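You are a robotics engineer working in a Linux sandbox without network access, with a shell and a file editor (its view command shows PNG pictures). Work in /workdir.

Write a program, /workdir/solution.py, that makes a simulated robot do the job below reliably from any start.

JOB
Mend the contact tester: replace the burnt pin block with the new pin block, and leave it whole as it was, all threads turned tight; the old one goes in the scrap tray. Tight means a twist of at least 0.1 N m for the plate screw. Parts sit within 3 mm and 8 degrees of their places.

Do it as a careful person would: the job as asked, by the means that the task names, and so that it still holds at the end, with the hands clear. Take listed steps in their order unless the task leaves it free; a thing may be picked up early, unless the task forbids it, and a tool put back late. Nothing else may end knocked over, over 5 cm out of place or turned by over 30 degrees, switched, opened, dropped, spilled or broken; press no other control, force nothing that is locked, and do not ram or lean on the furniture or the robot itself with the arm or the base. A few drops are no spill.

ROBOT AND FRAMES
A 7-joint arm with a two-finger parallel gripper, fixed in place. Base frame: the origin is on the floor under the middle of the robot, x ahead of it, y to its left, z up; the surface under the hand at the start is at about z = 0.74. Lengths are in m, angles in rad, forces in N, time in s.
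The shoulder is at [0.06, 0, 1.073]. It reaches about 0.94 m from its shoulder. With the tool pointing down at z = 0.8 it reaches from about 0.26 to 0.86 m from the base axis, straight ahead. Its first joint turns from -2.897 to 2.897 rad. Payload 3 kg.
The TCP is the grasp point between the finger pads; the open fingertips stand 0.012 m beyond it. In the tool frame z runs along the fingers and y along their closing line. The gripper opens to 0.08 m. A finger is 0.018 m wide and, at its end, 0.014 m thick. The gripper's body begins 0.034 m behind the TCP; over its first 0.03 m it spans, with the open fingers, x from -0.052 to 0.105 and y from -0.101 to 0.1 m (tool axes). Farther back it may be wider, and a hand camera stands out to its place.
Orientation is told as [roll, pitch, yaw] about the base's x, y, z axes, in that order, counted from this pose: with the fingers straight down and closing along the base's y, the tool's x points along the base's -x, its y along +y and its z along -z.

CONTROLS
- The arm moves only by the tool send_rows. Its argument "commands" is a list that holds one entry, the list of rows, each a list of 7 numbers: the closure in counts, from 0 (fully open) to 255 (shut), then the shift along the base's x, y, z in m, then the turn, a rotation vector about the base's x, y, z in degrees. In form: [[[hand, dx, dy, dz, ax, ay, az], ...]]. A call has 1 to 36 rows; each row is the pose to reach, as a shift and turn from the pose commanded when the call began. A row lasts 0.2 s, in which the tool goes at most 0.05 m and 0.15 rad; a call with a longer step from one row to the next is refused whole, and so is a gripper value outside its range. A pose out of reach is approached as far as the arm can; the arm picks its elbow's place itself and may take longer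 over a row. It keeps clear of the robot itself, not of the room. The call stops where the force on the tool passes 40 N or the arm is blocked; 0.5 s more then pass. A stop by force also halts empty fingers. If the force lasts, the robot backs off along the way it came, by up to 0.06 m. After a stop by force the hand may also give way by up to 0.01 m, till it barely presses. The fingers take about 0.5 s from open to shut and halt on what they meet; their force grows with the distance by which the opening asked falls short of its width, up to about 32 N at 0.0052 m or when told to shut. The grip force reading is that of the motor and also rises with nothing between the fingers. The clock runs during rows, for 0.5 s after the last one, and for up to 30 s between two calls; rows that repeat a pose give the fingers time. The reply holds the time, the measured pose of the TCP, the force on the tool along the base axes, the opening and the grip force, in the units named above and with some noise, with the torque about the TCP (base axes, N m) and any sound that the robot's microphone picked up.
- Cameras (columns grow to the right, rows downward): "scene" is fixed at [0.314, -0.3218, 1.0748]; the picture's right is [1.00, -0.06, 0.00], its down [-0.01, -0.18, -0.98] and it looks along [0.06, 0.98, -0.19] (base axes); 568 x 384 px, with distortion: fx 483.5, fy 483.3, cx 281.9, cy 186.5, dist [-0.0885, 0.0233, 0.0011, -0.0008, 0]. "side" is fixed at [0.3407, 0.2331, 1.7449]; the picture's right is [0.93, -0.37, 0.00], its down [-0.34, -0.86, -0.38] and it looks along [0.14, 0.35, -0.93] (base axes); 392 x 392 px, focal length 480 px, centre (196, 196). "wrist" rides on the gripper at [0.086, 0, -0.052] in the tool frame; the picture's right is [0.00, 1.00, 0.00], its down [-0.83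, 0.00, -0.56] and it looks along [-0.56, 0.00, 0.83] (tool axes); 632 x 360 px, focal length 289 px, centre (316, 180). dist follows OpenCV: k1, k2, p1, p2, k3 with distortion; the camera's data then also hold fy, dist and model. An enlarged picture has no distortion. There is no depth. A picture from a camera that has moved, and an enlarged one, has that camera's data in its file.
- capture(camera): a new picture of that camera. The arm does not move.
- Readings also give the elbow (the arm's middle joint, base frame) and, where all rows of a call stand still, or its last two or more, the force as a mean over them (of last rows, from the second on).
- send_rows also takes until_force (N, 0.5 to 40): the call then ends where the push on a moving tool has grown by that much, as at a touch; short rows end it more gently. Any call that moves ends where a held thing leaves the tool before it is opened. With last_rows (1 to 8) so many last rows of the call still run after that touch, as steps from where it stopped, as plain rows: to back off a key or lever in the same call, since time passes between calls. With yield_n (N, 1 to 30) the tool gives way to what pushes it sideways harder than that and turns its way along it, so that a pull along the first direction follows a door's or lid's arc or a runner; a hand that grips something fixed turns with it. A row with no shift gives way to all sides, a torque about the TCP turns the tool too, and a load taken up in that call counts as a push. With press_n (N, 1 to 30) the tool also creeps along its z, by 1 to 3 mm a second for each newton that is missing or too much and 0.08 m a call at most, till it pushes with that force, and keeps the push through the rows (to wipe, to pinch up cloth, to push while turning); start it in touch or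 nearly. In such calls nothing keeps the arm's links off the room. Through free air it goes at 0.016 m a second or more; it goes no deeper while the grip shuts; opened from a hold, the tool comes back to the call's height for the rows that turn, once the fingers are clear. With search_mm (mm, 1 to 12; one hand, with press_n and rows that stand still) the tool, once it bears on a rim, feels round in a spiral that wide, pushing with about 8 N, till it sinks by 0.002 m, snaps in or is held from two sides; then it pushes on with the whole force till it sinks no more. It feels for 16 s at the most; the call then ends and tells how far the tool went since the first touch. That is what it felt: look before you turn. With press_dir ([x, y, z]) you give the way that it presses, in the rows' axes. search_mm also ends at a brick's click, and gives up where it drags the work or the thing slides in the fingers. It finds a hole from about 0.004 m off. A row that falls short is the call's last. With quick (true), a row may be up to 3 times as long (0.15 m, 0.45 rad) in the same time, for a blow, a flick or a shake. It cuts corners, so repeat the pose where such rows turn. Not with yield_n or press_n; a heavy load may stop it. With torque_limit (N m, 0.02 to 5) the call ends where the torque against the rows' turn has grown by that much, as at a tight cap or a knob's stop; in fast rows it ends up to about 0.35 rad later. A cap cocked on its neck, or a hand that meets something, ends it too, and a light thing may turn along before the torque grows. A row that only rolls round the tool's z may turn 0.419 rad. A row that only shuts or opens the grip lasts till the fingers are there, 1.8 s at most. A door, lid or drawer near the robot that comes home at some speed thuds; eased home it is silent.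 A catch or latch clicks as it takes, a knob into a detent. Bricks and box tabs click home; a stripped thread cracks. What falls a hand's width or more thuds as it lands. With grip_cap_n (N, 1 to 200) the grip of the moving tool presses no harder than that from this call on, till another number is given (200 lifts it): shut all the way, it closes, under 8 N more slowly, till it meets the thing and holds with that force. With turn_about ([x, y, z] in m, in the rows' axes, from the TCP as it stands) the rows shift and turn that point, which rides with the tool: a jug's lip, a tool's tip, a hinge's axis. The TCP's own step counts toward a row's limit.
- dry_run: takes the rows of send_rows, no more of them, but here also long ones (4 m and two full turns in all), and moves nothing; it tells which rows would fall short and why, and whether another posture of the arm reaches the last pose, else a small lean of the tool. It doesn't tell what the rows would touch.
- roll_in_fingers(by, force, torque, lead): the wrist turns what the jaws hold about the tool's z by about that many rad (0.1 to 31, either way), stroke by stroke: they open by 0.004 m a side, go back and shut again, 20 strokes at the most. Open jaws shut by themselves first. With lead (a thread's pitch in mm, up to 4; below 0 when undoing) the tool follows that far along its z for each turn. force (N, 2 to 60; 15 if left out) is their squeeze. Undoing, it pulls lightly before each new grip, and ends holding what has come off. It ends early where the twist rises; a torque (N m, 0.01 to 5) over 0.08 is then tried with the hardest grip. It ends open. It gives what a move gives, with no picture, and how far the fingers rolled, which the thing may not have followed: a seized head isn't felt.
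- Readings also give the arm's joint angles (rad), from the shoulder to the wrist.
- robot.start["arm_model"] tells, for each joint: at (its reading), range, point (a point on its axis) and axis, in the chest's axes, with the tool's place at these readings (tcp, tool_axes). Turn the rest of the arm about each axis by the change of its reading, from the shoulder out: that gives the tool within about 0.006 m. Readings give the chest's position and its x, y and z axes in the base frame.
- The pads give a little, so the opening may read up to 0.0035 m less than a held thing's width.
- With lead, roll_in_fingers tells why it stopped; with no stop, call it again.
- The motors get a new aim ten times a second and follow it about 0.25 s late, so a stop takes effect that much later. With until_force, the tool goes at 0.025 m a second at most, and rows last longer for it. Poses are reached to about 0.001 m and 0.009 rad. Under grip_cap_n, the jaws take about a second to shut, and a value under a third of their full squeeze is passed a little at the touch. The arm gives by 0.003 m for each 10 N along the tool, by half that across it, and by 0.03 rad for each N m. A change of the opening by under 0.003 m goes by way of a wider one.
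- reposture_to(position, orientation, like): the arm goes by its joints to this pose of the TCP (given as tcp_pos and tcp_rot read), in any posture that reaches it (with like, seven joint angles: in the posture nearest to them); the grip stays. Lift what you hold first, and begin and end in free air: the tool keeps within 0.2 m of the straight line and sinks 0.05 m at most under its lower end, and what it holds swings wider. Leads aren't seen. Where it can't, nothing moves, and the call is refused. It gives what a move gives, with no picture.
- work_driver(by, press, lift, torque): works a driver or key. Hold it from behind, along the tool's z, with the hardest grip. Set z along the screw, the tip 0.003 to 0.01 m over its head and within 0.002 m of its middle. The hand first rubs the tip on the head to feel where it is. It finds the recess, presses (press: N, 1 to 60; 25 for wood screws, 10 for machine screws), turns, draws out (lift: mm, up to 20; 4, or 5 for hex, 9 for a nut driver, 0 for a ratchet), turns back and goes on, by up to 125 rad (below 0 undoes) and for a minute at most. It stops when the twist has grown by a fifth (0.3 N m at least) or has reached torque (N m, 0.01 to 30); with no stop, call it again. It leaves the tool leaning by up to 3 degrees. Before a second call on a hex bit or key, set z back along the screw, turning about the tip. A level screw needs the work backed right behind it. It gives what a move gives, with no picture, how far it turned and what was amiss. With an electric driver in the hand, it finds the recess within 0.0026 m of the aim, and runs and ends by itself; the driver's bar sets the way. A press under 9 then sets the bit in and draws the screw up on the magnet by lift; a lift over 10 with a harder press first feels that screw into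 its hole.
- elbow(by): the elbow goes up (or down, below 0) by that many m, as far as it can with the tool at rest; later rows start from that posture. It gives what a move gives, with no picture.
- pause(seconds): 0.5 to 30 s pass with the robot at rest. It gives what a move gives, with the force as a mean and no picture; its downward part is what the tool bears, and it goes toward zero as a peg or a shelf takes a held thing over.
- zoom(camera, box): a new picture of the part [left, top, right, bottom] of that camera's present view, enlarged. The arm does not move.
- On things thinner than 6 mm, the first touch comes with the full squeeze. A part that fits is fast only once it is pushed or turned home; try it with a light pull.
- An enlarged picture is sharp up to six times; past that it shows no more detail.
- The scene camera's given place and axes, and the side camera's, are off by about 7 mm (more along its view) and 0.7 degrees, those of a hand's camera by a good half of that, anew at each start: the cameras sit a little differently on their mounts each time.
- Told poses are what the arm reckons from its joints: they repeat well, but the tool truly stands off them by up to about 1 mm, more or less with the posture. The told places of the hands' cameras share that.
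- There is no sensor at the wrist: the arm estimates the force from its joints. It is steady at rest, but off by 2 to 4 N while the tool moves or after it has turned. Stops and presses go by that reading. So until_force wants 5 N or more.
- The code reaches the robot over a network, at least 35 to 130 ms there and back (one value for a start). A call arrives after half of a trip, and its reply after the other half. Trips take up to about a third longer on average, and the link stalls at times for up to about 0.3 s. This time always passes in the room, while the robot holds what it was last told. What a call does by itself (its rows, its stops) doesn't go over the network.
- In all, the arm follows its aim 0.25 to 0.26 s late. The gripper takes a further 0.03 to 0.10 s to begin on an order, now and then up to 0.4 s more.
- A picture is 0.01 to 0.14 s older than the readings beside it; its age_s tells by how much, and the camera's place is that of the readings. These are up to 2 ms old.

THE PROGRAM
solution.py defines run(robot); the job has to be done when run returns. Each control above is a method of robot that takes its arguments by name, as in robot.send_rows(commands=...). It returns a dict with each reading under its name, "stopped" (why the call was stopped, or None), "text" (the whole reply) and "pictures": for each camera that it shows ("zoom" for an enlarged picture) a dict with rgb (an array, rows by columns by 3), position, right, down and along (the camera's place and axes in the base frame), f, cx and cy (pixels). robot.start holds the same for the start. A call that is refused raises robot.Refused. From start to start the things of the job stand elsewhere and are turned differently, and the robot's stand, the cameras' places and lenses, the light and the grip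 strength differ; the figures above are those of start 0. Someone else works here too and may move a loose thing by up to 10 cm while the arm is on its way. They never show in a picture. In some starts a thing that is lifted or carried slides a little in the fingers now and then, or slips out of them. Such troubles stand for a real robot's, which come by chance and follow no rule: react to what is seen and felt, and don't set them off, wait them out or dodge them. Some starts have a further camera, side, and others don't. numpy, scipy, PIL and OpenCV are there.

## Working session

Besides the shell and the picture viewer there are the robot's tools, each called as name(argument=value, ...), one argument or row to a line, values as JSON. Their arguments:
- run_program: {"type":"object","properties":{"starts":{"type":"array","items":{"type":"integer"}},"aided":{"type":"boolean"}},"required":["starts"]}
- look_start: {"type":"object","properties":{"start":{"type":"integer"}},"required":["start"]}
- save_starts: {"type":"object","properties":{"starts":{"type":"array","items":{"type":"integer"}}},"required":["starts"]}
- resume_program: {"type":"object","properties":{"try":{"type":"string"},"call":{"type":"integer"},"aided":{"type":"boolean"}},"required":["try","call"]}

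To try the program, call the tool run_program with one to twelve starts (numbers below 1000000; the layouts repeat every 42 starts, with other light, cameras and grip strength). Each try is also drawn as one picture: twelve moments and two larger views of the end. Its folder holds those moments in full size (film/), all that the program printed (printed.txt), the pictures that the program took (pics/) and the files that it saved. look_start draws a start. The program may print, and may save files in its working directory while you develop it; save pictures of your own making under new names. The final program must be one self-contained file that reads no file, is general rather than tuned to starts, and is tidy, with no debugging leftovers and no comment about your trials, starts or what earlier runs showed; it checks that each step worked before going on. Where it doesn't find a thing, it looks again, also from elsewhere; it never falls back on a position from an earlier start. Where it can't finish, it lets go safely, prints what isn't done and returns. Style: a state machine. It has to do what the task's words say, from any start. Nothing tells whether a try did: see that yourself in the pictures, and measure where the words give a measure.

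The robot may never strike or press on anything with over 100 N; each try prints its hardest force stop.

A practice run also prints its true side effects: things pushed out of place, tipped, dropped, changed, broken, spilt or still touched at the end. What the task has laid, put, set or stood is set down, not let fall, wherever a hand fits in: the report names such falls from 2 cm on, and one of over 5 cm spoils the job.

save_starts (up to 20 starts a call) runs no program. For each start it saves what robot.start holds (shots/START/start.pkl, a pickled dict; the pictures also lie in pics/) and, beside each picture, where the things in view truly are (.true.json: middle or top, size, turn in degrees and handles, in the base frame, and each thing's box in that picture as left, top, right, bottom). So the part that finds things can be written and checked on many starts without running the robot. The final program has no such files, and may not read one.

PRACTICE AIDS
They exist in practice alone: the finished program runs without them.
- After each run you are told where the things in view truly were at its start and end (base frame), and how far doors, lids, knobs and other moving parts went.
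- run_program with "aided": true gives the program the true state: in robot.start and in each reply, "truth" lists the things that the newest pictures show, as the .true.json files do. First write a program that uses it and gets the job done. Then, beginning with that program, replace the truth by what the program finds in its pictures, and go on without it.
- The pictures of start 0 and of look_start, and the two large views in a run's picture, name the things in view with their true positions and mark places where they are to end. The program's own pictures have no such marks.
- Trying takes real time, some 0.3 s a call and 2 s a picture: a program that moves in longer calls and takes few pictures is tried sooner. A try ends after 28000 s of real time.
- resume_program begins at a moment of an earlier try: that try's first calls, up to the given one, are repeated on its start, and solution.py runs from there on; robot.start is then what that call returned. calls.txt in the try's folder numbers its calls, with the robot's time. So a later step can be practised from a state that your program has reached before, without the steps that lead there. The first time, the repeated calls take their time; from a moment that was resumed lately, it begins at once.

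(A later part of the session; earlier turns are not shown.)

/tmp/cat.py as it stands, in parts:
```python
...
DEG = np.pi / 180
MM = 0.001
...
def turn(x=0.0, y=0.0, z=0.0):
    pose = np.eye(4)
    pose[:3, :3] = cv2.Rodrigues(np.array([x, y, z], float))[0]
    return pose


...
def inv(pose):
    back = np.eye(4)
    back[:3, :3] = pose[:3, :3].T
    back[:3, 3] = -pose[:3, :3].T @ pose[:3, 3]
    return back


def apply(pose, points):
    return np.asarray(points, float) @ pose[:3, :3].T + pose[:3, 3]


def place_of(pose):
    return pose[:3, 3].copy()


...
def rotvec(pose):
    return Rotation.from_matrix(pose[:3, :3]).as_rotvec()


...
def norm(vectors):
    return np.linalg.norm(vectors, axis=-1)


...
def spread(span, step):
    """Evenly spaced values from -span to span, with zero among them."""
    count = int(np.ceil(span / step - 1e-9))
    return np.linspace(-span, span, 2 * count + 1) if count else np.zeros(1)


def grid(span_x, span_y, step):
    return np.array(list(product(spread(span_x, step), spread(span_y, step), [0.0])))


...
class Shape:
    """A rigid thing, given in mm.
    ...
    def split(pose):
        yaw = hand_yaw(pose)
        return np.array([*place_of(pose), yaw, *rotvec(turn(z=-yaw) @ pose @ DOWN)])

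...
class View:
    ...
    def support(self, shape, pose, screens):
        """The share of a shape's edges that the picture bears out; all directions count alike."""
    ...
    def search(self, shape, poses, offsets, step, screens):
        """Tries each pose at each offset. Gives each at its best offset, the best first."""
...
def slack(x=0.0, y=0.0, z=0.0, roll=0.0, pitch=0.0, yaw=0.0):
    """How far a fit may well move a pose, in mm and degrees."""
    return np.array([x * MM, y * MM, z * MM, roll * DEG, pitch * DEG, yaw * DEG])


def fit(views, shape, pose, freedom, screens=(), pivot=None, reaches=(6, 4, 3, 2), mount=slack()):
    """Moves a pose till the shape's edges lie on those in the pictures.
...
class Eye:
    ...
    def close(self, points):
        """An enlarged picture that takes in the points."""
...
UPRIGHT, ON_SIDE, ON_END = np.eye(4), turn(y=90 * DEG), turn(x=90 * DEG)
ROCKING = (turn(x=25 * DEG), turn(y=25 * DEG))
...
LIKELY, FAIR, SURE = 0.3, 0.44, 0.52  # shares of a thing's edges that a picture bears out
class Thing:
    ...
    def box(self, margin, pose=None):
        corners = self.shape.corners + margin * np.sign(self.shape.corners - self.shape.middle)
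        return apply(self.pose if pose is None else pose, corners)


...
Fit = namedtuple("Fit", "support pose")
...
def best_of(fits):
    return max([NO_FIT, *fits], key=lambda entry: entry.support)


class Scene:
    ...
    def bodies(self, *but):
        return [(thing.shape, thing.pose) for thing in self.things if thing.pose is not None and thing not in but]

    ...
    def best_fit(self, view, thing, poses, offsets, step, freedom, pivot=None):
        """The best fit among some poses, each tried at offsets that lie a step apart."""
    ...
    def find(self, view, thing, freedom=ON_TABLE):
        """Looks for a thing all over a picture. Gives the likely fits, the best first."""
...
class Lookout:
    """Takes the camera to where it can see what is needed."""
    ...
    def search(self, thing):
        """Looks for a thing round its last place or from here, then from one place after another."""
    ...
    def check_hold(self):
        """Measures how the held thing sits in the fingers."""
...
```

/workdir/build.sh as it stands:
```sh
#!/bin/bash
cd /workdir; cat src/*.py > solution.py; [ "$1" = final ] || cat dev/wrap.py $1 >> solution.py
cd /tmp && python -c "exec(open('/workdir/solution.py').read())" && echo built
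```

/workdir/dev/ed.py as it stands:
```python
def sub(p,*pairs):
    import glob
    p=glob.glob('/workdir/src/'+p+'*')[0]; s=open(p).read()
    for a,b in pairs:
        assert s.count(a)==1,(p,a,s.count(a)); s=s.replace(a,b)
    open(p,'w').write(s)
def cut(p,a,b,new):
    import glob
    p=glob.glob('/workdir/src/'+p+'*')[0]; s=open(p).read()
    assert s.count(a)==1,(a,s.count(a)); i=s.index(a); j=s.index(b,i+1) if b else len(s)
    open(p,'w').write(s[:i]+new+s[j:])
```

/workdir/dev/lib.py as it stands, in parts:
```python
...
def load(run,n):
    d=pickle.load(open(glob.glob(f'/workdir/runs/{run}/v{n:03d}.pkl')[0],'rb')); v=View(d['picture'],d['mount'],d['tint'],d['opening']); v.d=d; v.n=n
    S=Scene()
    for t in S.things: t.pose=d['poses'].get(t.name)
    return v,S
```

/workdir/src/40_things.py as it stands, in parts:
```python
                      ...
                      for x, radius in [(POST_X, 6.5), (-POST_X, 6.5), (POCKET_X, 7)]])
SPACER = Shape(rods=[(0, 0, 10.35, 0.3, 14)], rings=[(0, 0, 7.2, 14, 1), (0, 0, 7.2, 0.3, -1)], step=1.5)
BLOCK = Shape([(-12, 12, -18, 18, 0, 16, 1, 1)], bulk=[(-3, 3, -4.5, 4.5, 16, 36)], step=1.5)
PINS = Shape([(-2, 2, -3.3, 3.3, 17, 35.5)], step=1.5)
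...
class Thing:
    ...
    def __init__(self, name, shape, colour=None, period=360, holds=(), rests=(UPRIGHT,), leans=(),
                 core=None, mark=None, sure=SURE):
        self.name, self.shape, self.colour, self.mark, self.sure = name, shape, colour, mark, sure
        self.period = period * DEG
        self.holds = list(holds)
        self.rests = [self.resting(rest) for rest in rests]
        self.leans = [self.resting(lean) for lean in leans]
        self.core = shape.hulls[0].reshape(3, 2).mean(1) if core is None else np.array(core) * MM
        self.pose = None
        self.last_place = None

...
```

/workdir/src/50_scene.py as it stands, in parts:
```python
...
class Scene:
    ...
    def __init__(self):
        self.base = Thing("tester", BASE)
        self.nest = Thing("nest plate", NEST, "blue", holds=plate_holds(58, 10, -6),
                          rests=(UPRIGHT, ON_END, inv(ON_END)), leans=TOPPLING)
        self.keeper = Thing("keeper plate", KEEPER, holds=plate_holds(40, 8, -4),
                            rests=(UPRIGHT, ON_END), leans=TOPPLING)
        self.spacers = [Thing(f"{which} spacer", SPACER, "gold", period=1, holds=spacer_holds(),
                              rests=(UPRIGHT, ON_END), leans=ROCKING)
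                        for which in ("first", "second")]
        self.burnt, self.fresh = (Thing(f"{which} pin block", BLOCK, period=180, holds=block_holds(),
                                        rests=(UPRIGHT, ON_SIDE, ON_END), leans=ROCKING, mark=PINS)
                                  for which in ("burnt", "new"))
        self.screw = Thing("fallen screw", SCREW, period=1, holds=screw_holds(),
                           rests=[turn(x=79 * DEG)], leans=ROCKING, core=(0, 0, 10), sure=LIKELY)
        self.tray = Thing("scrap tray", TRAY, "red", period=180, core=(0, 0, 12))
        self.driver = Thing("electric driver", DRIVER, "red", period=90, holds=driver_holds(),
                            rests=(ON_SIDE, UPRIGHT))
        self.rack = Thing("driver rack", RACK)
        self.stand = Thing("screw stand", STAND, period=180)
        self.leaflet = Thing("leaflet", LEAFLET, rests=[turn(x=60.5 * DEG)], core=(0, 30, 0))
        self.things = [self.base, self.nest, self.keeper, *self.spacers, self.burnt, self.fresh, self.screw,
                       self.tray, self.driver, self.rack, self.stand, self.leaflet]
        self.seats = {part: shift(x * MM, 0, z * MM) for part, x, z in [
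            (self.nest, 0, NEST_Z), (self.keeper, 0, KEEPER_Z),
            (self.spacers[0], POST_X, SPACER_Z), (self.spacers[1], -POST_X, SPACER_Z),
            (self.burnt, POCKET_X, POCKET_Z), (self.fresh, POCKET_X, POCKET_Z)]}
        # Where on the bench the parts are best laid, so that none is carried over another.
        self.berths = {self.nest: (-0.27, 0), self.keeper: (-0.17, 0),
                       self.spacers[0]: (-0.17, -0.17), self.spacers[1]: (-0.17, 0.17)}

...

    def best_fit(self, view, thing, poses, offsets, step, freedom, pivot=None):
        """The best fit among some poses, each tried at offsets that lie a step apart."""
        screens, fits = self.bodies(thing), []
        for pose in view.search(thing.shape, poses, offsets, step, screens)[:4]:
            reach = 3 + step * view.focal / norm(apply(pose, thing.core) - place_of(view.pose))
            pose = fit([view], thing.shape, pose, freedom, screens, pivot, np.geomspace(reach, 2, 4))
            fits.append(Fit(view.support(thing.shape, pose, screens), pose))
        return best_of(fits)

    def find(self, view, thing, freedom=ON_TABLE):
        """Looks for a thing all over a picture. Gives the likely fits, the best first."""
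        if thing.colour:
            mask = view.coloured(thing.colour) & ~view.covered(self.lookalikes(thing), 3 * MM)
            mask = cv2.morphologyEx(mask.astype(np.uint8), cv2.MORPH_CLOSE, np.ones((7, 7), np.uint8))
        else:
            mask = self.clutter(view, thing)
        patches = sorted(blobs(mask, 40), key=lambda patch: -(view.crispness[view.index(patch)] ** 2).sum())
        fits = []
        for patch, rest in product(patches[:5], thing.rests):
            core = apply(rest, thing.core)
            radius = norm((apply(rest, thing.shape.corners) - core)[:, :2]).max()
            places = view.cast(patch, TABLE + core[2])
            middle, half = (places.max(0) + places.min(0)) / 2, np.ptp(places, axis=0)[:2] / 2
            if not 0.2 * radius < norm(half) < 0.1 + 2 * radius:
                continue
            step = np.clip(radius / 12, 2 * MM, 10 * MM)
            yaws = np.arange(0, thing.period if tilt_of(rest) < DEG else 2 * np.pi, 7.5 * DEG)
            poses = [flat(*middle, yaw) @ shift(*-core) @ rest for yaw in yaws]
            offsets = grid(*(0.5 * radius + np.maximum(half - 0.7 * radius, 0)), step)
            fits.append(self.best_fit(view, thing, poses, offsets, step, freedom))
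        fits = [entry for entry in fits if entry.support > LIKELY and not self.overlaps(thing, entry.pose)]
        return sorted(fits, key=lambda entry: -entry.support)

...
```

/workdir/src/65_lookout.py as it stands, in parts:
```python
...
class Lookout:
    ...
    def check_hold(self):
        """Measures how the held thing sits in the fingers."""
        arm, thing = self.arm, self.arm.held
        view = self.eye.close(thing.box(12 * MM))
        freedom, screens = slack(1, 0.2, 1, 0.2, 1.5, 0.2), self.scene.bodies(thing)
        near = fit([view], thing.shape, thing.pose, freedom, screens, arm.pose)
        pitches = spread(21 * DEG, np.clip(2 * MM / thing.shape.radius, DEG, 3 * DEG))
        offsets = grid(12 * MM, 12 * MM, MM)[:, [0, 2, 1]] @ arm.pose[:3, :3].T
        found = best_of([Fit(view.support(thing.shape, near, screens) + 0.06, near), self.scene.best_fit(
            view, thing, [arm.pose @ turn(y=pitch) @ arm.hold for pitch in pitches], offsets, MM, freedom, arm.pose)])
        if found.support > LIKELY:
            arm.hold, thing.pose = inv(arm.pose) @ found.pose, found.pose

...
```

View /workdir/pics/a.png

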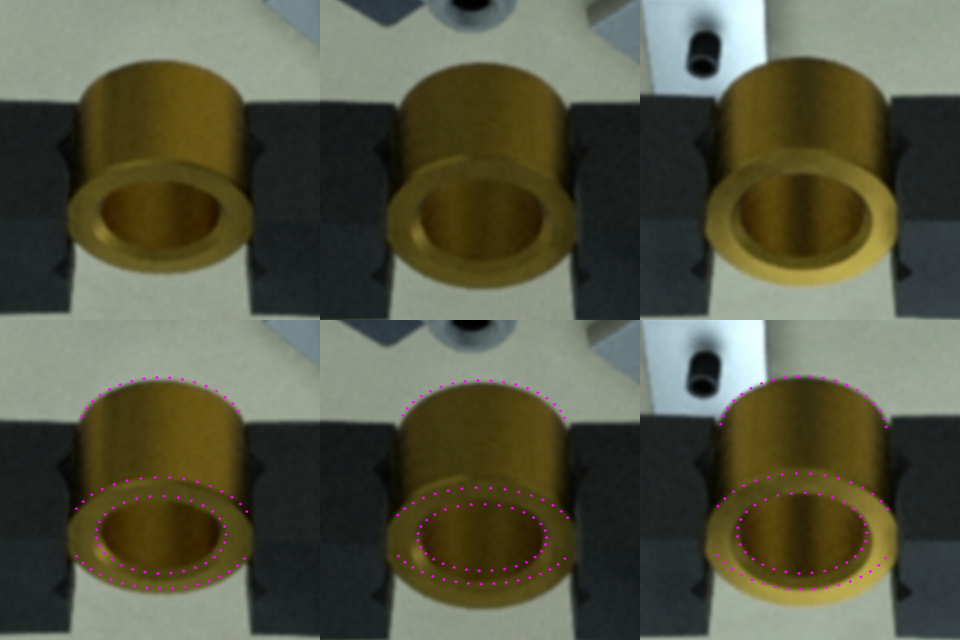

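```bash
cd /workdir/dev && cat > /tmp/t.py <<'E'
import os; os.environ['OMP_NUM_THREADS']=os.environ['OPENBLAS_NUM_THREADS']='1'
from lib import *
from multiprocessing import Pool
from types import SimpleNamespace as NS
cv2.setNumThreads(1)
rod=[(0,0,10.35,0.3,14)]; ch=[(0,0,7.2,14,1),(0,0,7.2,.3,-1)]; bo=[(0,0,6.3,13.1,1),(0,0,6.3,1.2,-1)]
VAR={'A':Shape(rods=rod,rings=ch,step=1.5),'B':Shape(rods=rod,rings=ch+bo,step=1.5),'C':Shape(rods=rod,rings=bo,step=1.5),'D':Shape(rods=rod,step=1.5)}
jobs=[]
for d in sorted(glob.glob('/workdir/runs/03[4-9]_start*')+glob.glob('/workdir/runs/045_start*')):
    if not os.path.exists(d+'/log.txt'): continue
    last=None;first=True
    for l in open(d+'/log.txt'):
        w=l.split()
        if len(w)<2: continue
        if w[1]=='PIC': last=int(w[2])
        if w[1]=='CHOOSE_GRASP': first=True
        if w[1]=='HOLD' and w[3]=='spacer' and first: jobs.append((os.path.basename(d),last)); first=False
def job(a):
    v,S=load(*a); th=next(t for t in S.things if t.name==v.d['held']); out=[]
    for k,sh in VAR.items():
        th.shape=sh; arm=NS(held=th,pose=v.tool,hold=v.d['hold']); th.pose=v.tool@arm.hold
        Lookout(S,arm,NS(close=lambda p:v),None).check_hold()
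        d=(apply(arm.hold,(0,0,.007))-apply(v.d['hold'],(0,0,.007)))/MM
        out.append((d@[-.8,0,.6],d@[.6,0,.8],rotvec(arm.hold@inv(v.d['hold']))[1]/DEG,v.support(sh,th.pose,S.bodies(th))))
    return out
with Pool(2) as p: R=np.array(p.map(job,jobs))
print(len(jobs))
for i,k in enumerate(VAR):
    print(k,'along',np.percentile(R[:,i,0],[0,5,50,95,100]),'across',np.percentile(R[:,i,1],[5,50,95]),'pitch',np.percentile(R[:,i,2],[5,50,95]),'sup',np.percentile(R[:,i,3],[0,5,50]))
for j in np.flatnonzero((np.abs(R[:,:,:2]).max((1,2))>2))[:14]: print(jobs[j],*R[j,:,:3].round(1))
E
time timeout 570 ./P /tmp/t.py
```

```text
189
A along [-1.9  -1.11 -0.25  3.31  6.17] across [-0.76 -0.24  0.34] pitch [-0.7   0.59  3.97] sup [0.57 0.65 0.74]
B along [-1.9  -1.11 -0.25  3.31  6.17] across [-0.76 -0.24  0.34] pitch [-0.7   0.59  3.97] sup [0.57 0.65 0.74]
C along [-2.07 -1.26 -0.35  0.6   6.91] across [-0.74 -0.26  0.2 ] pitch [-1.08  1.01  1.41] sup [0.61 0.73 0.88]
D along [-2.07 -1.26 -0.35  0.6   6.91] across [-0.74 -0.26  0.2 ] pitch [-1.08  1.01  1.41] sup [0.61 0.73 0.88]
('034_start66', 38) [ 3.5 -0.   4.4] [ 3.5 -0.   4.4] [-0.8 -0.6  1.3] [-0.8 -0.6  1.3]
('034_start67', 35) [3.8 0.3 4.2] [3.8 0.3 4.2] [-0.1 -0.3 -1.1] [-0.1 -0.3 -1.1]
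('034_start73', 65) [0.1 2.  0.9] [0.1 2.  0.9] [0.5 2.  0.9] [0.5 2.  0.9]
('038_start81', 39) [3.5 0.3 4. ] [3.5 0.3 4. ] [-0.1 -0.2 -1.3] [-0.1 -0.2 -1.3]
('038_start85', 45) [3.4 0.1 4.4] [3.4 0.1 4.4] [-0.9 -0.5  1.3] [-0.9 -0.5  1.3]
('038_start85', 49) [4.2 0.7 4.4] [4.2 0.7 4.4] [-0.1  0.1  1. ] [-0.1  0.1  1. ]
('038_start87', 47) [3.8 0.2 4. ] [3.8 0.2 4. ] [-1.2 -0.4  1.3] [-1.2 -0.4  1.3]
('039_start95', 70) [ 6.   9.1 -1.7] [ 6.   9.1 -1.7] [ 6.9  9.4 -0.3] [ 6.9  9.4 -0.3]
('039_start99', 79) [3.1 0.1 4.2] [3.1 0.1 4.2] [-1.4 -0.4  1.5] [-1.4 -0.4  1.5]
('045_start1047', 39) [4.1 0.7 4. ] [4.1 0.7 4. ] [ 0.6  0.2 -0.9] [ 0.6  0.2 -0.9]
('045_start1047', 78) [3.5 0.2 4.8] [3.5 0.2 4.8] [-0.5 -0.4 -1.1] [-0.5 -0.4 -1.1]
('045_start1079', 59) [-1.9 -0.9  0.8] [-1.9 -0.9  0.8] [-2.1 -0.9  1.4] [-2.1 -0.9  1.4]
('045_start1088', 39) [6.2 0.5 2.5] [6.2 0.5 2.5] [ 1.2 -0.2 -0.8] [ 1.2 -0.2 -0.8]
('045_start1119', 35) [3.2 0.1 4.2] [3.2 0.1 4.2] [-0.6 -0.5  1.1] [-0.6 -0.5  1.1]
real	1m41.158s
user	3m13.136s
sys	0m2.073s
```

```bash
cd /workdir/dev && cat > /tmp/e.py <<'E'
from ed import *
sub('40',
('''SPACER = Shape(rods=[(0, 0, 10.35, 0.3, 14)], rings=[(0, 0, 7.2, 14, 1), (0, 0, 7.2, 0.3, -1)], step=1.5)
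''','''SLEEVE = (0, 0, 10.35, 0.3, 14)
SPACER = Shape(rods=[SLEEVE], rings=[(0, 0, 7.2, 14, 1), (0, 0, 7.2, 0.3, -1)], step=1.5)
# From close by, a spacer's bore is easily taken for the chamfer round it, so only its outside counts.
HELD_SPACER = Shape(rods=[SLEEVE], step=1.5)
'''),
('''                 core=None, mark=None, sure=SURE):
''','''                 core=None, mark=None, sure=SURE, held_shape=None):
'''),
('''        self.period = period * DEG
''','''        self.held_shape = held_shape or shape
        self.period = period * DEG
'''))
sub('50',('''                              rests=(UPRIGHT, ON_END), leans=ROCKING)
''','''                              rests=(UPRIGHT, ON_END), leans=ROCKING, held_shape=HELD_SPACER)
'''))
cut('65','''        arm, thing = self.arm, self.arm.held
''','''        if found.support > LIKELY:
            arm.hold''','''        arm, thing, shape = self.arm, self.arm.held, self.arm.held.held_shape
        view = self.eye.close(thing.box(12 * MM))
        freedom, screens = slack(1, 0.2, 1, 0.2, 1.5, 0.2), self.scene.bodies(thing)
        near = fit([view], shape, thing.pose, freedom, screens, arm.pose)
        pitched = [arm.pose @ turn(y=pitch) @ arm.hold
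                   for pitch in spread(21 * DEG, np.clip(2 * MM / shape.radius, DEG, 3 * DEG))]
        offsets = grid(12 * MM, 12 * MM, MM)[:, [0, 2, 1]] @ arm.pose[:3, :3].T
        slid = self.scene.best_fit(view, thing, pitched, offsets, MM, freedom, arm.pose, shape)
        found = best_of([Fit(view.support(shape, near, screens) + 0.06, near), slid])
''')
cut('50','    def best_fit(self','    def find(self, view','''    def best_fit(self, view, thing, poses, offsets, step, freedom, pivot=None, shape=None):
        """The best fit among some poses, each tried at offsets that lie a step apart."""
        shape, screens, fits = shape or thing.shape, self.bodies(thing), []
        for pose in view.search(shape, poses, offsets, step, screens)[:4]:
            reach = 3 + step * view.focal / norm(apply(pose, thing.core) - place_of(view.pose))
            pose = fit([view], shape, pose, freedom, screens, pivot, np.geomspace(reach, 2, 4))
            fits.append(Fit(view.support(shape, pose, screens), pose))
        return best_of(fits)

''')
E
./P /tmp/e.py; cd ..; awk 'length>120 {print FILENAME":"FNR": "length}' src/*.py; ./build.sh; python - <<'E'
import glob,re,os,numpy as np,collections
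np.set_printoptions(precision=1,suppress=True)
D=collections.defaultdict(list)
for d in sorted(glob.glob('runs/03[4-9]_start*')+glob.glob('runs/045_start*')):
    if not os.path.exists(d+'/log.txt'): continue
    first=False
    for l in open(d+'/log.txt'):
        w=l.split()
        if len(w)<2: continue
        if w[1]=='PIC': last=w[2]
        if w[1]=='CHOOSE_GRASP': first=True
        if w[1]=='HOLD' and first:
            first=False; a=[np.array(x.split(),float) for x in re.findall(r'\[([^\]]*)\]',l)]
            D[w[3] if w[3]!='plate' else w[2]].append((d[5:].replace('start',''),last,a[2][0],a[2][2],a[1][1]))
for k,v in D.items():
    if k=='spacer': continue
    A=np.array([x[2:] for x in v]); print(k,len(A),'p5',np.percentile(A,5,axis=0),'p95',np.percentile(A,95,axis=0),[(x[0],x[1],*map(float,x[2:])) for x in v if max(abs(x[2]),abs(x[3]))>(3.5 if k=='driver' else 2.2)][:9])
E
```

```text
built
driver 129 p5 [-1.4 -1.4 -0.8] p95 [ 0.3  0.1 -0.1] []
nest 94 p5 [-0.5 -1.  -0.2] p95 [0.6 0.4 0.2] []
keeper 94 p5 [-1.1 -0.5 -0.7] p95 [0.3 1.5 0.4] [('039_89', '45', -0.3, 4.1, -0.6), ('039_89', '55', -0.2, 4.6, -0.8), ('039_94', '53', -0.4, 2.9, -0.4), ('045_1088', '47', -1.3, 5.0, -1.0)]
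pin 95 p5 [-0.5 -1.  -1.1] p95 [1.6 2.8 2.9] [('034_64', '47', 1.2, 2.8, 2.5), ('034_73', '56', 1.4, 5.2, 3.0), ('038_76', '47', 3.2, -1.7, 2.6), ('039_92', '57', -0.3, 2.9, -1.0), ('039_95', '47', 0.2, 3.2, -1.9), ('039_97', '49', -0.5, 5.4, -1.1), ('039_99', '70', 1.1, 6.9, 4.0), ('045_1088', '72', 5.9, 1.5, 0.3)]
screw 2 p5 [-1.7  0.3 -0.7] p95 [ 1.4  7.4 19.8] [('045_96', '128', -1.9, 7.8, 20.9)]
```

run_program(
  starts=[100,101,102,103,104,105,106,107,108,109,110,111],
)

```text
start 100: the program ran to its end; ended at 898 s after 431 calls; force stops 2, the hardest at 40 N; side effects: none; picture: runs/046_start100/film.png
truly, at the start (base frame, m): new pin block middle [0.249, 0.778, 0.758], turned 135.0 degrees; keeper plate middle [0.514, 0.648, 0.8], turned -45.0 degrees; brass spacer middle [0.463, 0.699, 0.811], turned -45.0 degrees; nest plate middle [0.514, 0.648, 0.831], turned -45.0 degrees; plate screw middle [0.463, 0.699, 0.822], turned -45.0 degrees; plate screw middle [0.565, 0.598, 0.822], turned -45.0 degrees; burnt pin block middle [0.531, 0.632, 0.798], turned -45.0 degrees; scrap tray top [0.613, 0.465, 0.744], turned -49.0 degrees
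truly, at the end (base frame, m): new pin block middle [0.531, 0.632, 0.798], turned 135.0 degrees; keeper plate middle [0.514, 0.649, 0.8], turned -45.0 degrees; brass spacer middle [0.464, 0.699, 0.811], turned -55.0 degrees; nest plate middle [0.514, 0.649, 0.83], turned -45.0 degrees; plate screw middle [0.463, 0.699, 0.822], turned -55.0 degrees; plate screw middle [0.565, 0.598, 0.822], turned 12.0 degrees; burnt pin block middle [0.613, 0.466, 0.762], turned -138.0 degrees; scrap tray top [0.613, 0.465, 0.744], turned -49.0 degrees; electric cross screwdriver middle [0.706, 0.554, 0.899], turned -44.0 degrees; way bar (green end pushed in: it drives in; red: o middle [0.702, 0.551, 0.848], slid to 0.005 (shut -0.005, open 0.005); scrap tray middle [0.613, 0.465, 0.752], turned -49.0 degrees; cross screwdriver middle [0.768, 0.494, 0.841], turned -45.0 degrees; screw stand middle [0.397, 0.808, 0.749], turned -45.0 degrees
truly, parts that move: way bar (green end pushed in: it drives in; red: o slides from -5 (shut) to 5 (open) mm: 5 at the start, -5 to 5 on the way, 5 at the end; electric cross screwdriver shaft turns from 0 (shut) to 360 (open) degrees: 0 at the start, 0 to 8965.8 on the way, 2059.2 at the end
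Trying to take off the nest plate, the spacers and the keeper plate: the keeper plate is no longer in the fingers.
The contact tester is mended.
sim 898 real 939 cpu 60 pics 95

start 101: the program ran to its end; ended at 761 s after 345 calls; force stops 0; side effects: none; picture: runs/046_start101/film.png
truly, at the start (base frame, m): new pin block middle [0.374, 0.468, 0.758], turned -58.0 degrees; keeper plate middle [0.443, 0.578, 0.8], turned -45.0 degrees; brass spacer middle [0.392, 0.629, 0.811], turned -45.0 degrees; nest plate middle [0.443, 0.578, 0.831], turned -45.0 degrees; plate screw middle [0.392, 0.629, 0.822], turned -45.0 degrees; burnt pin block middle [0.46, 0.561, 0.798], turned -45.0 degrees; scrap tray top [0.542, 0.394, 0.744], turned -49.0 degrees
truly, at the end (base frame, m): new pin block middle [0.459, 0.561, 0.798], turned -45.0 degrees; keeper plate middle [0.443, 0.578, 0.8], turned -45.0 degrees; brass spacer middle [0.392, 0.629, 0.811], turned -45.0 degrees; nest plate middle [0.443, 0.579, 0.83], turned -45.0 degrees; plate screw middle [0.392, 0.629, 0.822], turned 62.0 degrees; plate screw middle [0.494, 0.527, 0.822], turned -178.0 degrees; burnt pin block middle [0.543, 0.395, 0.762], turned -139.0 degrees; scrap tray top [0.542, 0.394, 0.744], turned -49.0 degrees; electric cross screwdriver middle [0.633, 0.484, 0.899], turned -44.0 degrees; way bar (green end pushed in: it drives in; red: o middle [0.631, 0.481, 0.848], slid to 0.005 (shut -0.005, open 0.005); scrap tray middle [0.542, 0.394, 0.752], turned -49.0 degrees; electric cross screwdriver shaft middle [0.635, 0.484, 0.795], turned to 4030.8 degrees (shut 0.0, open 360.0); cross screwdriver middle [0.697, 0.423, 0.841], turned -45.0 degrees; screw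 stand middle [0.326, 0.737, 0.749], turned -45.0 degrees
truly, parts that move: way bar (green end pushed in: it drives in; red: o slides from -5 (shut) to 5 (open) mm: 5 at the start, -5 to 5 on the way, 5 at the end; electric cross screwdriver shaft turns from 0 (shut) to 360 (open) degrees: 0 at the start, 0 to 9594.5 on the way, 4030.8 at the end
The contact tester is mended.
sim 761 real 825 cpu 69 pics 79

start 102: the program ran to its end; ended at 964 s after 441 calls; force stops 0; side effects: none; picture: runs/046_start102/film.png
truly, at the start (base frame, m): new pin block middle [0.564, 0.65, 0.758], turned -91.0 degrees; keeper plate middle [0.514, 0.578, 0.8], turned -45.0 degrees; brass spacer middle [0.463, 0.629, 0.811], turned -45.0 degrees; nest plate middle [0.514, 0.578, 0.831], turned -45.0 degrees; plate screw middle [0.565, 0.527, 0.822], turned -45.0 degrees; burnt pin block middle [0.53, 0.561, 0.798], turned -45.0 degrees; scrap tray top [0.613, 0.394, 0.744], turned -49.0 degrees; electric cross screwdriver middle [0.706, 0.484, 0.899], turned -45.0 degrees; scrap tray middle [0.613, 0.394, 0.752], turned -49.0 degrees; way bar (green end pushed in: it drives in; red: o middle [0.703, 0.48, 0.848], slid to 0.005 (shut -0.005, open 0.005); cross screwdriver middle [0.768, 0.423, 0.841], turned -45.0 degrees
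truly, at the end (base frame, m): new pin block middle [0.531, 0.562, 0.798], turned 136.0 degrees; keeper plate middle [0.513, 0.578, 0.8], turned -45.0 degrees; brass spacer middle [0.463, 0.629, 0.811], turned -45.0 degrees; nest plate middle [0.514, 0.577, 0.83], turned -45.0 degrees; plate screw middle [0.463, 0.629, 0.822], turned 125.0 degrees; plate screw middle [0.565, 0.527, 0.822], turned 131.0 degrees; burnt pin block middle [0.614, 0.394, 0.762], turned -139.0 degrees; scrap tray top [0.613, 0.394, 0.744], turned -49.0 degrees; electric cross screwdriver middle [0.706, 0.487, 0.899], turned -37.0 degrees; way bar (green end pushed in: it drives in; red: o middle [0.703, 0.482, 0.849], slid to 0.005 (shut -0.005, open 0.005); scrap tray middle [0.613, 0.394, 0.752], turned -49.0 degrees; cross screwdriver middle [0.768, 0.423, 0.841], turned -45.0 degrees; screw stand middle [0.397, 0.737, 0.749], turned -45.0 degrees
truly, parts that move: way bar (green end pushed in: it drives in; red: o slides from -5 (shut) to 5 (open) mm: 5 at the start, -5 to 5 on the way, 5 at the end; electric cross screwdriver shaft turns from 0 (shut) to 360 (open) degrees: 0 at the start, 0 to 9967 on the way, 3606.9 at the end
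Trying to take off the nest plate, the spacers and the keeper plate: the keeper plate is no longer in the fingers.
Trying to fit the new pin block, the keeper plate, the spacers and the nest plate: the new pin block is no longer in the fingers.
Trying to fit the new pin block, the keeper plate, the spacers and the nest plate: the first spacer is no longer in the fingers.
The contact tester is mended.
sim 964 real 1012 cpu 91 pics 105

start 103: the program ran to its end; ended at 874 s after 401 calls; force stops 1, the hardest at 40 N; side effects: none; picture: runs/046_start103/film.png
truly, at the start (base frame, m): new pin block middle [0.358, 0.714, 0.758], turned 179.0 degrees; keeper plate middle [0.585, 0.578, 0.8], turned -45.0 degrees; brass spacer middle [0.534, 0.629, 0.811], turned -45.0 degrees; nest plate middle [0.585, 0.578, 0.831], turned -45.0 degrees; plate screw middle [0.534, 0.629, 0.822], turned -45.0 degrees; burnt pin block middle [0.601, 0.561, 0.798], turned -45.0 degrees; scrap tray top [0.562, 0.45, 0.744], turned 46.0 degrees
truly, at the end (base frame, m): new pin block middle [0.602, 0.561, 0.798], turned -45.0 degrees; keeper plate middle [0.584, 0.578, 0.8], turned -45.0 degrees; brass spacer middle [0.534, 0.629, 0.811], turned -44.0 degrees; nest plate middle [0.585, 0.578, 0.83], turned -45.0 degrees; plate screw middle [0.534, 0.629, 0.822], turned -162.0 degrees; plate screw middle [0.636, 0.527, 0.822], turned 26.0 degrees; burnt pin block middle [0.562, 0.451, 0.762], turned -74.0 degrees; scrap tray top [0.562, 0.45, 0.744], turned 46.0 degrees; electric cross screwdriver middle [0.78, 0.484, 0.899], turned -45.0 degrees; scrap tray middle [0.562, 0.45, 0.752], turned 46.0 degrees; way bar (green end pushed in: it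 drives in; red: o middle [0.776, 0.48, 0.849], slid to 0.005 (shut -0.005, open 0.005); electric cross screwdriver shaft middle [0.778, 0.484, 0.795], turned to 3035.1 degrees (shut 0.0, open 360.0); cross screwdriver middle [0.838, 0.423, 0.841], turned -45.0 degrees; screw stand middle [0.468, 0.737, 0.749], turned -45.0 degrees
truly, parts that move: way bar (green end pushed in: it drives in; red: o slides from -5 (shut) to 5 (open) mm: 5 at the start, -5 to 5 on the way, 5 at the end; electric cross screwdriver shaft turns from 0 (shut) to 360 (open) degrees: 0 at the start, 0 to 9558.5 on the way, 3035.1 at the end
The contact tester is mended.
sim 874 real 903 cpu 46 pics 87

start 104: the program ran to its end; ended at 803 s after 374 calls; force stops 3, the hardest at 40 N; side effects: none; picture: runs/046_start104/film.png
truly, at the start (base frame, m): new pin block middle [0.412, 0.577, 0.758], turned -138.0 degrees; keeper plate middle [0.478, 0.613, 0.8], turned -45.0 degrees; brass spacer middle [0.428, 0.664, 0.811], turned -45.0 degrees; nest plate middle [0.478, 0.613, 0.831], turned -45.0 degrees; plate screw middle [0.428, 0.664, 0.822], turned -45.0 degrees; burnt pin block middle [0.495, 0.597, 0.798], turned -45.0 degrees; scrap tray top [0.578, 0.429, 0.744], turned -49.0 degrees
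truly, at the end (base frame, m): new pin block middle [0.495, 0.597, 0.798], turned -45.0 degrees; keeper plate middle [0.479, 0.614, 0.8], turned -45.0 degrees; brass spacer middle [0.428, 0.664, 0.811], turned -45.0 degrees; nest plate middle [0.479, 0.614, 0.83], turned -45.0 degrees; plate screw middle [0.428, 0.664, 0.822], turned 45.0 degrees; plate screw middle [0.529, 0.562, 0.822], turned -32.0 degrees; burnt pin block middle [0.578, 0.43, 0.762], turned -139.0 degrees; scrap tray top [0.578, 0.429, 0.744], turned -49.0 degrees; electric cross screwdriver middle [0.672, 0.522, 0.899], turned -38.0 degrees; way bar (green end pushed in: it drives in; red: o middle [0.669, 0.517, 0.849], slid to 0.005 (shut -0.005, open 0.005); scrap tray middle [0.578, 0.429, 0.752], turned -49.0 degrees; electric cross screwdriver shaft middle [0.671, 0.52, 0.795], turned to 4147.2 degrees (shut 0.0, open 360.0); cross screwdriver middle [0.732, 0.459, 0.841], turned -45.0 degrees; screw stand middle [0.362, 0.772, 0.749], turned -45.0 degrees
truly, parts that move: way bar (green end pushed in: it drives in; red: o slides from -5 (shut) to 5 (open) mm: 5 at the start, -5 to 5 on the way, 5 at the end; electric cross screwdriver shaft turns from 0 (shut) to 360 (open) degrees: 0 at the start, 0 to 9773.2 on the way, 4147.2 at the end
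The contact tester is mended.
sim 803 real 867 cpu 47 pics 83

start 105: the program ran to its end; ended at 952 s after 440 calls; force stops 0; side effects: none; picture: runs/046_start105/film.png
truly, at the start (base frame, m): new pin block middle [0.443, 0.587, 0.758], turned 155.0 degrees; keeper plate middle [0.514, 0.648, 0.8], turned -45.0 degrees; brass spacer middle [0.463, 0.699, 0.811], turned -45.0 degrees; nest plate middle [0.514, 0.648, 0.831], turned -45.0 degrees; plate screw middle [0.463, 0.699, 0.822], turned -45.0 degrees; plate screw middle [0.565, 0.598, 0.822], turned -45.0 degrees; burnt pin block middle [0.531, 0.632, 0.798], turned -45.0 degrees; scrap tray top [0.613, 0.465, 0.744], turned -49.0 degrees
truly, at the end (base frame, m): new pin block middle [0.531, 0.632, 0.798], turned 135.0 degrees; keeper plate middle [0.514, 0.649, 0.8], turned -45.0 degrees; brass spacer middle [0.463, 0.7, 0.811], turned -45.0 degrees; nest plate middle [0.513, 0.649, 0.83], turned -45.0 degrees; plate screw middle [0.463, 0.699, 0.822], turned 21.0 degrees; plate screw middle [0.565, 0.598, 0.822], turned -79.0 degrees; burnt pin block middle [0.614, 0.464, 0.762], turned -139.0 degrees; scrap tray top [0.613, 0.465, 0.744], turned -49.0 degrees; electric cross screwdriver middle [0.704, 0.554, 0.899], turned -44.0 degrees; way bar (green end pushed in: it drives in; red: o middle [0.702, 0.551, 0.848], slid to 0.005 (shut -0.005, open 0.005); scrap tray middle [0.613, 0.465, 0.752], turned -49.0 degrees; cross screwdriver middle [0.768, 0.494, 0.841], turned -45.0 degrees; screw stand middle [0.397, 0.808, 0.749], turned -45.0 degrees
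truly, parts that move: way bar (green end pushed in: it drives in; red: o slides from -5 (shut) to 5 (open) mm: 5 at the start, -5 to 5 on the way, 5 at the end; electric cross screwdriver shaft turns from 0 (shut) to 360 (open) degrees: 0 at the start, 0 to 8978.2 on the way, 2617.7 at the end
The contact tester is mended.
sim 951 real 987 cpu 60 pics 96

start 106: the program ran to its end; ended at 781 s after 359 calls; force stops 1, the hardest at 40 N; side effects: none; picture: runs/046_start106/film.png
truly, at the start (base frame, m): new pin block middle [0.263, 0.768, 0.758], turned -32.0 degrees; keeper plate middle [0.479, 0.542, 0.8], turned -45.0 degrees; brass spacer middle [0.428, 0.593, 0.811], turned -45.0 degrees; nest plate middle [0.479, 0.542, 0.831], turned -45.0 degrees; burnt pin block middle [0.495, 0.526, 0.798], turned -45.0 degrees; scrap tray top [0.578, 0.359, 0.744], turned -49.0 degrees; scrap tray middle [0.578, 0.359, 0.752], turned -49.0 degrees; electric cross screwdriver middle [0.671, 0.448, 0.899], turned -45.0 degrees; cross screwdriver middle [0.732, 0.388, 0.841], turned -45.0 degrees; way bar (green end pushed in: it drives in; red: o middle [0.667, 0.445, 0.848], slid to 0.005 (shut -0.005, open 0.005)
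truly, at the end (base frame, m): new pin block middle [0.495, 0.526, 0.798], turned -45.0 degrees; keeper plate middle [0.479, 0.543, 0.8], turned -45.0 degrees; brass spacer middle [0.428, 0.594, 0.811], turned -34.0 degrees; nest plate middle [0.478, 0.543, 0.83], turned -45.0 degrees; plate screw middle [0.428, 0.593, 0.822], turned 26.0 degrees; plate screw middle [0.53, 0.491, 0.822], turned 107.0 degrees; burnt pin block middle [0.578, 0.358, 0.762], turned -139.0 degrees; scrap tray top [0.578, 0.359, 0.744], turned -49.0 degrees; electric cross screwdriver middle [0.669, 0.448, 0.899], turned -45.0 degrees; way bar (green end pushed in: it drives in; red: o middle [0.666, 0.445, 0.848], slid to 0.005 (shut -0.005, open 0.005); scrap tray middle [0.578, 0.359, 0.752], turned -49.0 degrees; cross screwdriver middle [0.732, 0.388, 0.841], turned -45.0 degrees; screw stand middle [0.362, 0.701, 0.749], turned -45.0 degrees
truly, parts that move: way bar (green end pushed in: it drives in; red: o slides from -5 (shut) to 5 (open) mm: 5 at the start, -5 to 5 on the way, 5 at the end; electric cross screwdriver shaft turns from 0 (shut) to 360 (open) degrees: 0 at the start, 0 to 9518.7 on the way, 3671 at the end
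The contact tester is mended.
sim 781 real 865 cpu 44 pics 80

start 107: the program ran to its end; ended at 779 s after 369 calls; force stops 3, the hardest at 40 N; side effects: none; picture: runs/046_start107/film.png
truly, at the start (base frame, m): new pin block middle [0.271, 0.543, 0.758], turned -105.0 degrees; keeper plate middle [0.443, 0.578, 0.8], turned -45.0 degrees; brass spacer middle [0.392, 0.629, 0.811], turned -45.0 degrees; nest plate middle [0.443, 0.578, 0.831], turned -45.0 degrees; plate screw middle [0.392, 0.629, 0.822], turned -45.0 degrees; plate screw middle [0.494, 0.527, 0.822], turned -45.0 degrees; burnt pin block middle [0.46, 0.561, 0.798], turned -45.0 degrees; scrap tray top [0.359, 0.492, 0.744], turned 148.0 degrees; electric cross screwdriver middle [0.635, 0.483, 0.899], turned -45.0 degrees; cross screwdriver middle [0.697, 0.423, 0.841], turned -45.0 degrees; way bar (green end pushed in: it drives in; red: o middle [0.632, 0.48, 0.848], slid to 0.005 (shut -0.005, open 0.005); electric cross screwdriver shaft middle [0.636, 0.484, 0.795], turned to 0.0 degrees (shut 0.0, open 360.0); scrap tray middle [0.359, 0.492, 0.752], turned 148.0 degrees
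truly, at the end (base frame, m): new pin block middle [0.46, 0.562, 0.798], turned -45.0 degrees; keeper plate middle [0.443, 0.578, 0.8], turned -45.0 degrees; brass spacer middle [0.392, 0.629, 0.811], turned -45.0 degrees; nest plate middle [0.443, 0.578, 0.83], turned -45.0 degrees; plate screw middle [0.392, 0.629, 0.822], turned 7.0 degrees; plate screw middle [0.494, 0.527, 0.822], turned 162.0 degrees; burnt pin block middle [0.36, 0.493, 0.762], turned -92.0 degrees; scrap tray top [0.359, 0.492, 0.744], turned 148.0 degrees; scrap tray middle [0.359, 0.492, 0.752], turned 148.0 degrees; electric cross screwdriver middle [0.635, 0.484, 0.899], turned -45.0 degrees; way bar (green end pushed in: it drives in; red: o middle [0.631, 0.481, 0.848], slid to 0.005 (shut -0.005, open 0.005); electric cross screwdriver shaft middle [0.635, 0.484, 0.795], turned to 2533.7 degrees (shut 0.0, open 360.0); cross screwdriver middle [0.697, 0.423, 0.841], turned -45.0 degrees; screw stand middle [0.326, 0.737, 0.749], turned -45.0 degrees
truly, parts that move: way bar (green end pushed in: it drives in; red: o slides from -5 (shut) to 5 (open) mm: 5 at the start, -5 to 5 on the way, 5 at the end; electric cross screwdriver shaft turns from 0 (shut) to 360 (open) degrees: 0 at the start, 0 to 8100.3 on the way, 2533.7 at the end
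The contact tester is mended.
sim 779 real 843 cpu 52 pics 87

start 108: the program ran to its end; ended at 822 s after 379 calls; force stops 0; side effects: none; picture: runs/046_start108/film.png
truly, at the start (base frame, m): new pin block middle [0.395, 0.549, 0.758], turned 83.0 degrees; keeper plate middle [0.549, 0.542, 0.8], turned -45.0 degrees; brass spacer middle [0.499, 0.593, 0.811], turned -45.0 degrees; brass spacer middle [0.6, 0.491, 0.811], turned -45.0 degrees; nest plate middle [0.549, 0.542, 0.831], turned -45.0 degrees; plate screw middle [0.499, 0.593, 0.822], turned -45.0 degrees; plate screw middle [0.6, 0.491, 0.822], turned -45.0 degrees; burnt pin block middle [0.566, 0.526, 0.798], turned -45.0 degrees; scrap tray top [0.48, 0.465, 0.744], turned 124.0 degrees; electric cross screwdriver middle [0.741, 0.448, 0.899], turned -45.0 degrees; scrap tray middle [0.48, 0.465, 0.752], turned 124.0 degrees; way bar (green end pushed in: it drives in; red: o middle [0.738, 0.445, 0.848], slid to 0.005 (shut -0.005, open 0.005); cross screwdriver middle [0.803, 0.388, 0.841], turned -45.0 degrees; electric cross screwdriver shaft middle [0.742, 0.448, 0.795], turned to 0.0 degrees (shut 0.0, open 360.0)
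truly, at the end (base frame, m): new pin block middle [0.566, 0.526, 0.798], turned 136.0 degrees; keeper plate middle [0.549, 0.542, 0.8], turned -45.0 degrees; brass spacer middle [0.498, 0.593, 0.811], turned -45.0 degrees; brass spacer middle [0.6, 0.492, 0.811], turned -45.0 degrees; nest plate middle [0.549, 0.543, 0.83], turned -45.0 degrees; plate screw middle [0.499, 0.593, 0.822], turned -130.0 degrees; plate screw middle [0.6, 0.491, 0.822], turned 14.0 degrees; burnt pin block middle [0.481, 0.465, 0.762], turned -116.0 degrees; scrap tray top [0.48, 0.465, 0.744], turned 124.0 degrees; scrap tray middle [0.48, 0.465, 0.752], turned 124.0 degrees; electric cross screwdriver middle [0.739, 0.45, 0.899], turned -37.0 degrees; way bar (green end pushed in: it drives in; red: o middle [0.737, 0.445, 0.848], slid to 0.005 (shut -0.005, open 0.005); electric cross screwdriver shaft middle [0.741, 0.449, 0.795], turned to 4696.2 degrees (shut 0.0, open 360.0); cross screwdriver middle [0.803, 0.388, 0.841], turned -45.0 degrees; screw stand middle [0.433, 0.701, 0.749], turned -45.0 degrees
truly, parts that move: way bar (green end pushed in: it drives in; red: o slides from -5 (shut) to 5 (open) mm: 5 at the start, -5 to 5 on the way, 5 at the end; electric cross screwdriver shaft turns from 0 (shut) to 360 (open) degrees: 0 at the start, 0 to 10677.5 on the way, 4696.2 at the end
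The contact tester is mended.
sim 822 real 908 cpu 55 pics 86

start 109: the program ran to its end; ended at 774 s after 360 calls; force stops 4, the hardest at 40 N; side effects: none; picture: runs/046_start109/film.png
truly, at the start (base frame, m): new pin block middle [0.352, 0.483, 0.758], turned 75.0 degrees; keeper plate middle [0.373, 0.578, 0.8], turned -45.0 degrees; brass spacer middle [0.322, 0.629, 0.811], turned -45.0 degrees; brass spacer middle [0.424, 0.527, 0.811], turned -45.0 degrees; nest plate middle [0.373, 0.578, 0.831], turned -45.0 degrees; plate screw middle [0.322, 0.629, 0.822], turned -45.0 degrees; plate screw middle [0.424, 0.527, 0.822], turned -45.0 degrees; burnt pin block middle [0.389, 0.561, 0.798], turned -45.0 degrees; scrap tray top [0.48, 0.44, 0.744], turned -118.0 degrees; electric cross screwdriver middle [0.565, 0.483, 0.899], turned -45.0 degrees; cross screwdriver middle [0.626, 0.423, 0.841], turned -45.0 degrees; way bar (green end pushed in: it drives in; red: o middle [0.561, 0.48, 0.848], slid to 0.005 (shut -0.005, open 0.005); scrap tray middle [0.48, 0.44, 0.752], turned -118.0 degrees; electric cross screwdriver shaft middle [0.565, 0.484, 0.795], turned to 0.0 degrees (shut 0.0, open 360.0)
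truly, at the end (base frame, m): new pin block middle [0.389, 0.561, 0.798], turned 135.0 degrees; keeper plate middle [0.373, 0.578, 0.8], turned -45.0 degrees; brass spacer middle [0.322, 0.629, 0.811], turned -69.0 degrees; nest plate middle [0.373, 0.577, 0.83], turned -45.0 degrees; plate screw middle [0.322, 0.629, 0.822], turned -139.0 degrees; plate screw middle [0.424, 0.527, 0.822], turned 169.0 degrees; burnt pin block middle [0.481, 0.439, 0.762], turned -178.0 degrees; scrap tray top [0.48, 0.44, 0.744], turned -118.0 degrees; electric cross screwdriver middle [0.563, 0.482, 0.899], turned -45.0 degrees; way bar (green end pushed in: it drives in; red: o middle [0.561, 0.48, 0.848], slid to 0.005 (shut -0.005, open 0.005); scrap tray middle [0.48, 0.44, 0.752], turned -118.0 degrees; electric cross screwdriver shaft middle [0.565, 0.484, 0.795], turned to 4548.5 degrees (shut 0.0, open 360.0); cross screwdriver middle [0.626, 0.423, 0.841], turned -45.0 degrees; screw stand middle [0.256, 0.737, 0.749], turned -45.0 degrees
truly, parts that move: way bar (green end pushed in: it drives in; red: o slides from -5 (shut) to 5 (open) mm: 5 at the start, -5 to 5 on the way, 5 at the end; electric cross screwdriver shaft turns from 0 (shut) to 360 (open) degrees: 0 at the start, 0 to 10479.6 on the way, 4548.5 at the end
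The contact tester is mended.
sim 774 real 846 cpu 56 pics 86

start 110: the program ran to its end; ended at 915 s after 418 calls; force stops 0; side effects: none; picture: runs/046_start110/film.png
truly, at the start (base frame, m): new pin block middle [0.341, 0.697, 0.758], turned 117.0 degrees; keeper plate middle [0.514, 0.649, 0.8], turned -45.0 degrees; brass spacer middle [0.463, 0.7, 0.811], turned -45.0 degrees; nest plate middle [0.514, 0.649, 0.831], turned -45.0 degrees; plate screw middle [0.463, 0.7, 0.822], turned -45.0 degrees; burnt pin block middle [0.53, 0.632, 0.798], turned -45.0 degrees; scrap tray top [0.613, 0.465, 0.744], turned -49.0 degrees
truly, at the end (base frame, m): new pin block middle [0.531, 0.632, 0.798], turned 135.0 degrees; keeper plate middle [0.514, 0.649, 0.8], turned -45.0 degrees; brass spacer middle [0.464, 0.7, 0.811], turned -45.0 degrees; nest plate middle [0.514, 0.649, 0.83], turned -45.0 degrees; plate screw middle [0.463, 0.7, 0.822], turned -145.0 degrees; plate screw middle [0.565, 0.598, 0.822], turned 124.0 degrees; burnt pin block middle [0.613, 0.465, 0.762], turned -139.0 degrees; scrap tray top [0.613, 0.465, 0.744], turned -49.0 degrees; electric cross screwdriver middle [0.708, 0.553, 0.899], turned -45.0 degrees; way bar (green end pushed in: it drives in; red: o middle [0.704, 0.55, 0.848], slid to 0.005 (shut -0.005, open 0.005); scrap tray middle [0.613, 0.465, 0.752], turned -49.0 degrees; electric cross screwdriver shaft middle [0.706, 0.555, 0.795], turned to 4051.5 degrees (shut 0.0, open 360.0); cross screwdriver middle [0.768, 0.494, 0.841], turned -45.0 degrees; screw stand middle [0.397, 0.808, 0.749], turned -45.0 degrees
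truly, parts that move: way bar (green end pushed in: it drives in; red: o slides from -5 (shut) to 5 (open) mm: 5 at the start, -5 to 5 on the way, 5 at the end; electric cross screwdriver shaft turns from 0 (shut) to 360 (open) degrees: 0 at the start, 0 to 10416.9 on the way, 4051.5 at the end
The contact tester is mended.
sim 915 real 991 cpu 62 pics 95

start 111: the program ran to its end; ended at 733 s after 353 calls; force stops 1, the hardest at 40 N; side effects: none; picture: runs/046_start111/film.png
truly, at the start (base frame, m): new pin block middle [0.236, 0.72, 0.758], turned 91.0 degrees; keeper plate middle [0.479, 0.542, 0.8], turned -45.0 degrees; brass spacer middle [0.428, 0.593, 0.811], turned -45.0 degrees; nest plate middle [0.479, 0.542, 0.831], turned -45.0 degrees; burnt pin block middle [0.495, 0.526, 0.798], turned -45.0 degrees; scrap tray top [0.578, 0.359, 0.744], turned -49.0 degrees
truly, at the end (base frame, m): new pin block middle [0.495, 0.526, 0.798], turned 135.0 degrees; keeper plate middle [0.479, 0.542, 0.8], turned -45.0 degrees; brass spacer middle [0.428, 0.594, 0.811], turned -45.0 degrees; nest plate middle [0.479, 0.543, 0.83], turned -45.0 degrees; plate screw middle [0.428, 0.593, 0.822], turned 170.0 degrees; plate screw middle [0.53, 0.491, 0.822], turned 67.0 degrees; burnt pin block middle [0.58, 0.36, 0.762], turned -137.0 degrees; scrap tray top [0.578, 0.359, 0.744], turned -49.0 degrees; electric cross screwdriver middle [0.671, 0.447, 0.899], turned -43.0 degrees; way bar (green end pushed in: it drives in; red: o middle [0.668, 0.444, 0.848], slid to 0.005 (shut -0.005, open 0.005); scrap tray middle [0.578, 0.359, 0.752], turned -49.0 degrees; electric cross screwdriver shaft middle [0.671, 0.448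, 0.795], turned to 1894.6 degrees (shut 0.0, open 360.0); cross screwdriver middle [0.732, 0.388, 0.841], turned -45.0 degrees; screw stand middle [0.362, 0.701, 0.749], turned -45.0 degrees
truly, parts that move: way bar (green end pushed in: it drives in; red: o slides from -5 (shut) to 5 (open) mm: 5 at the start, -5 to 5 on the way, 5 at the end; electric cross screwdriver shaft turns from 0 (shut) to 360 (open) degrees: 0 at the start, 0 to 8193.2 on the way, 1894.6 at the end
The contact tester is mended.
sim 732 real 812 cpu 42 pics 79
```

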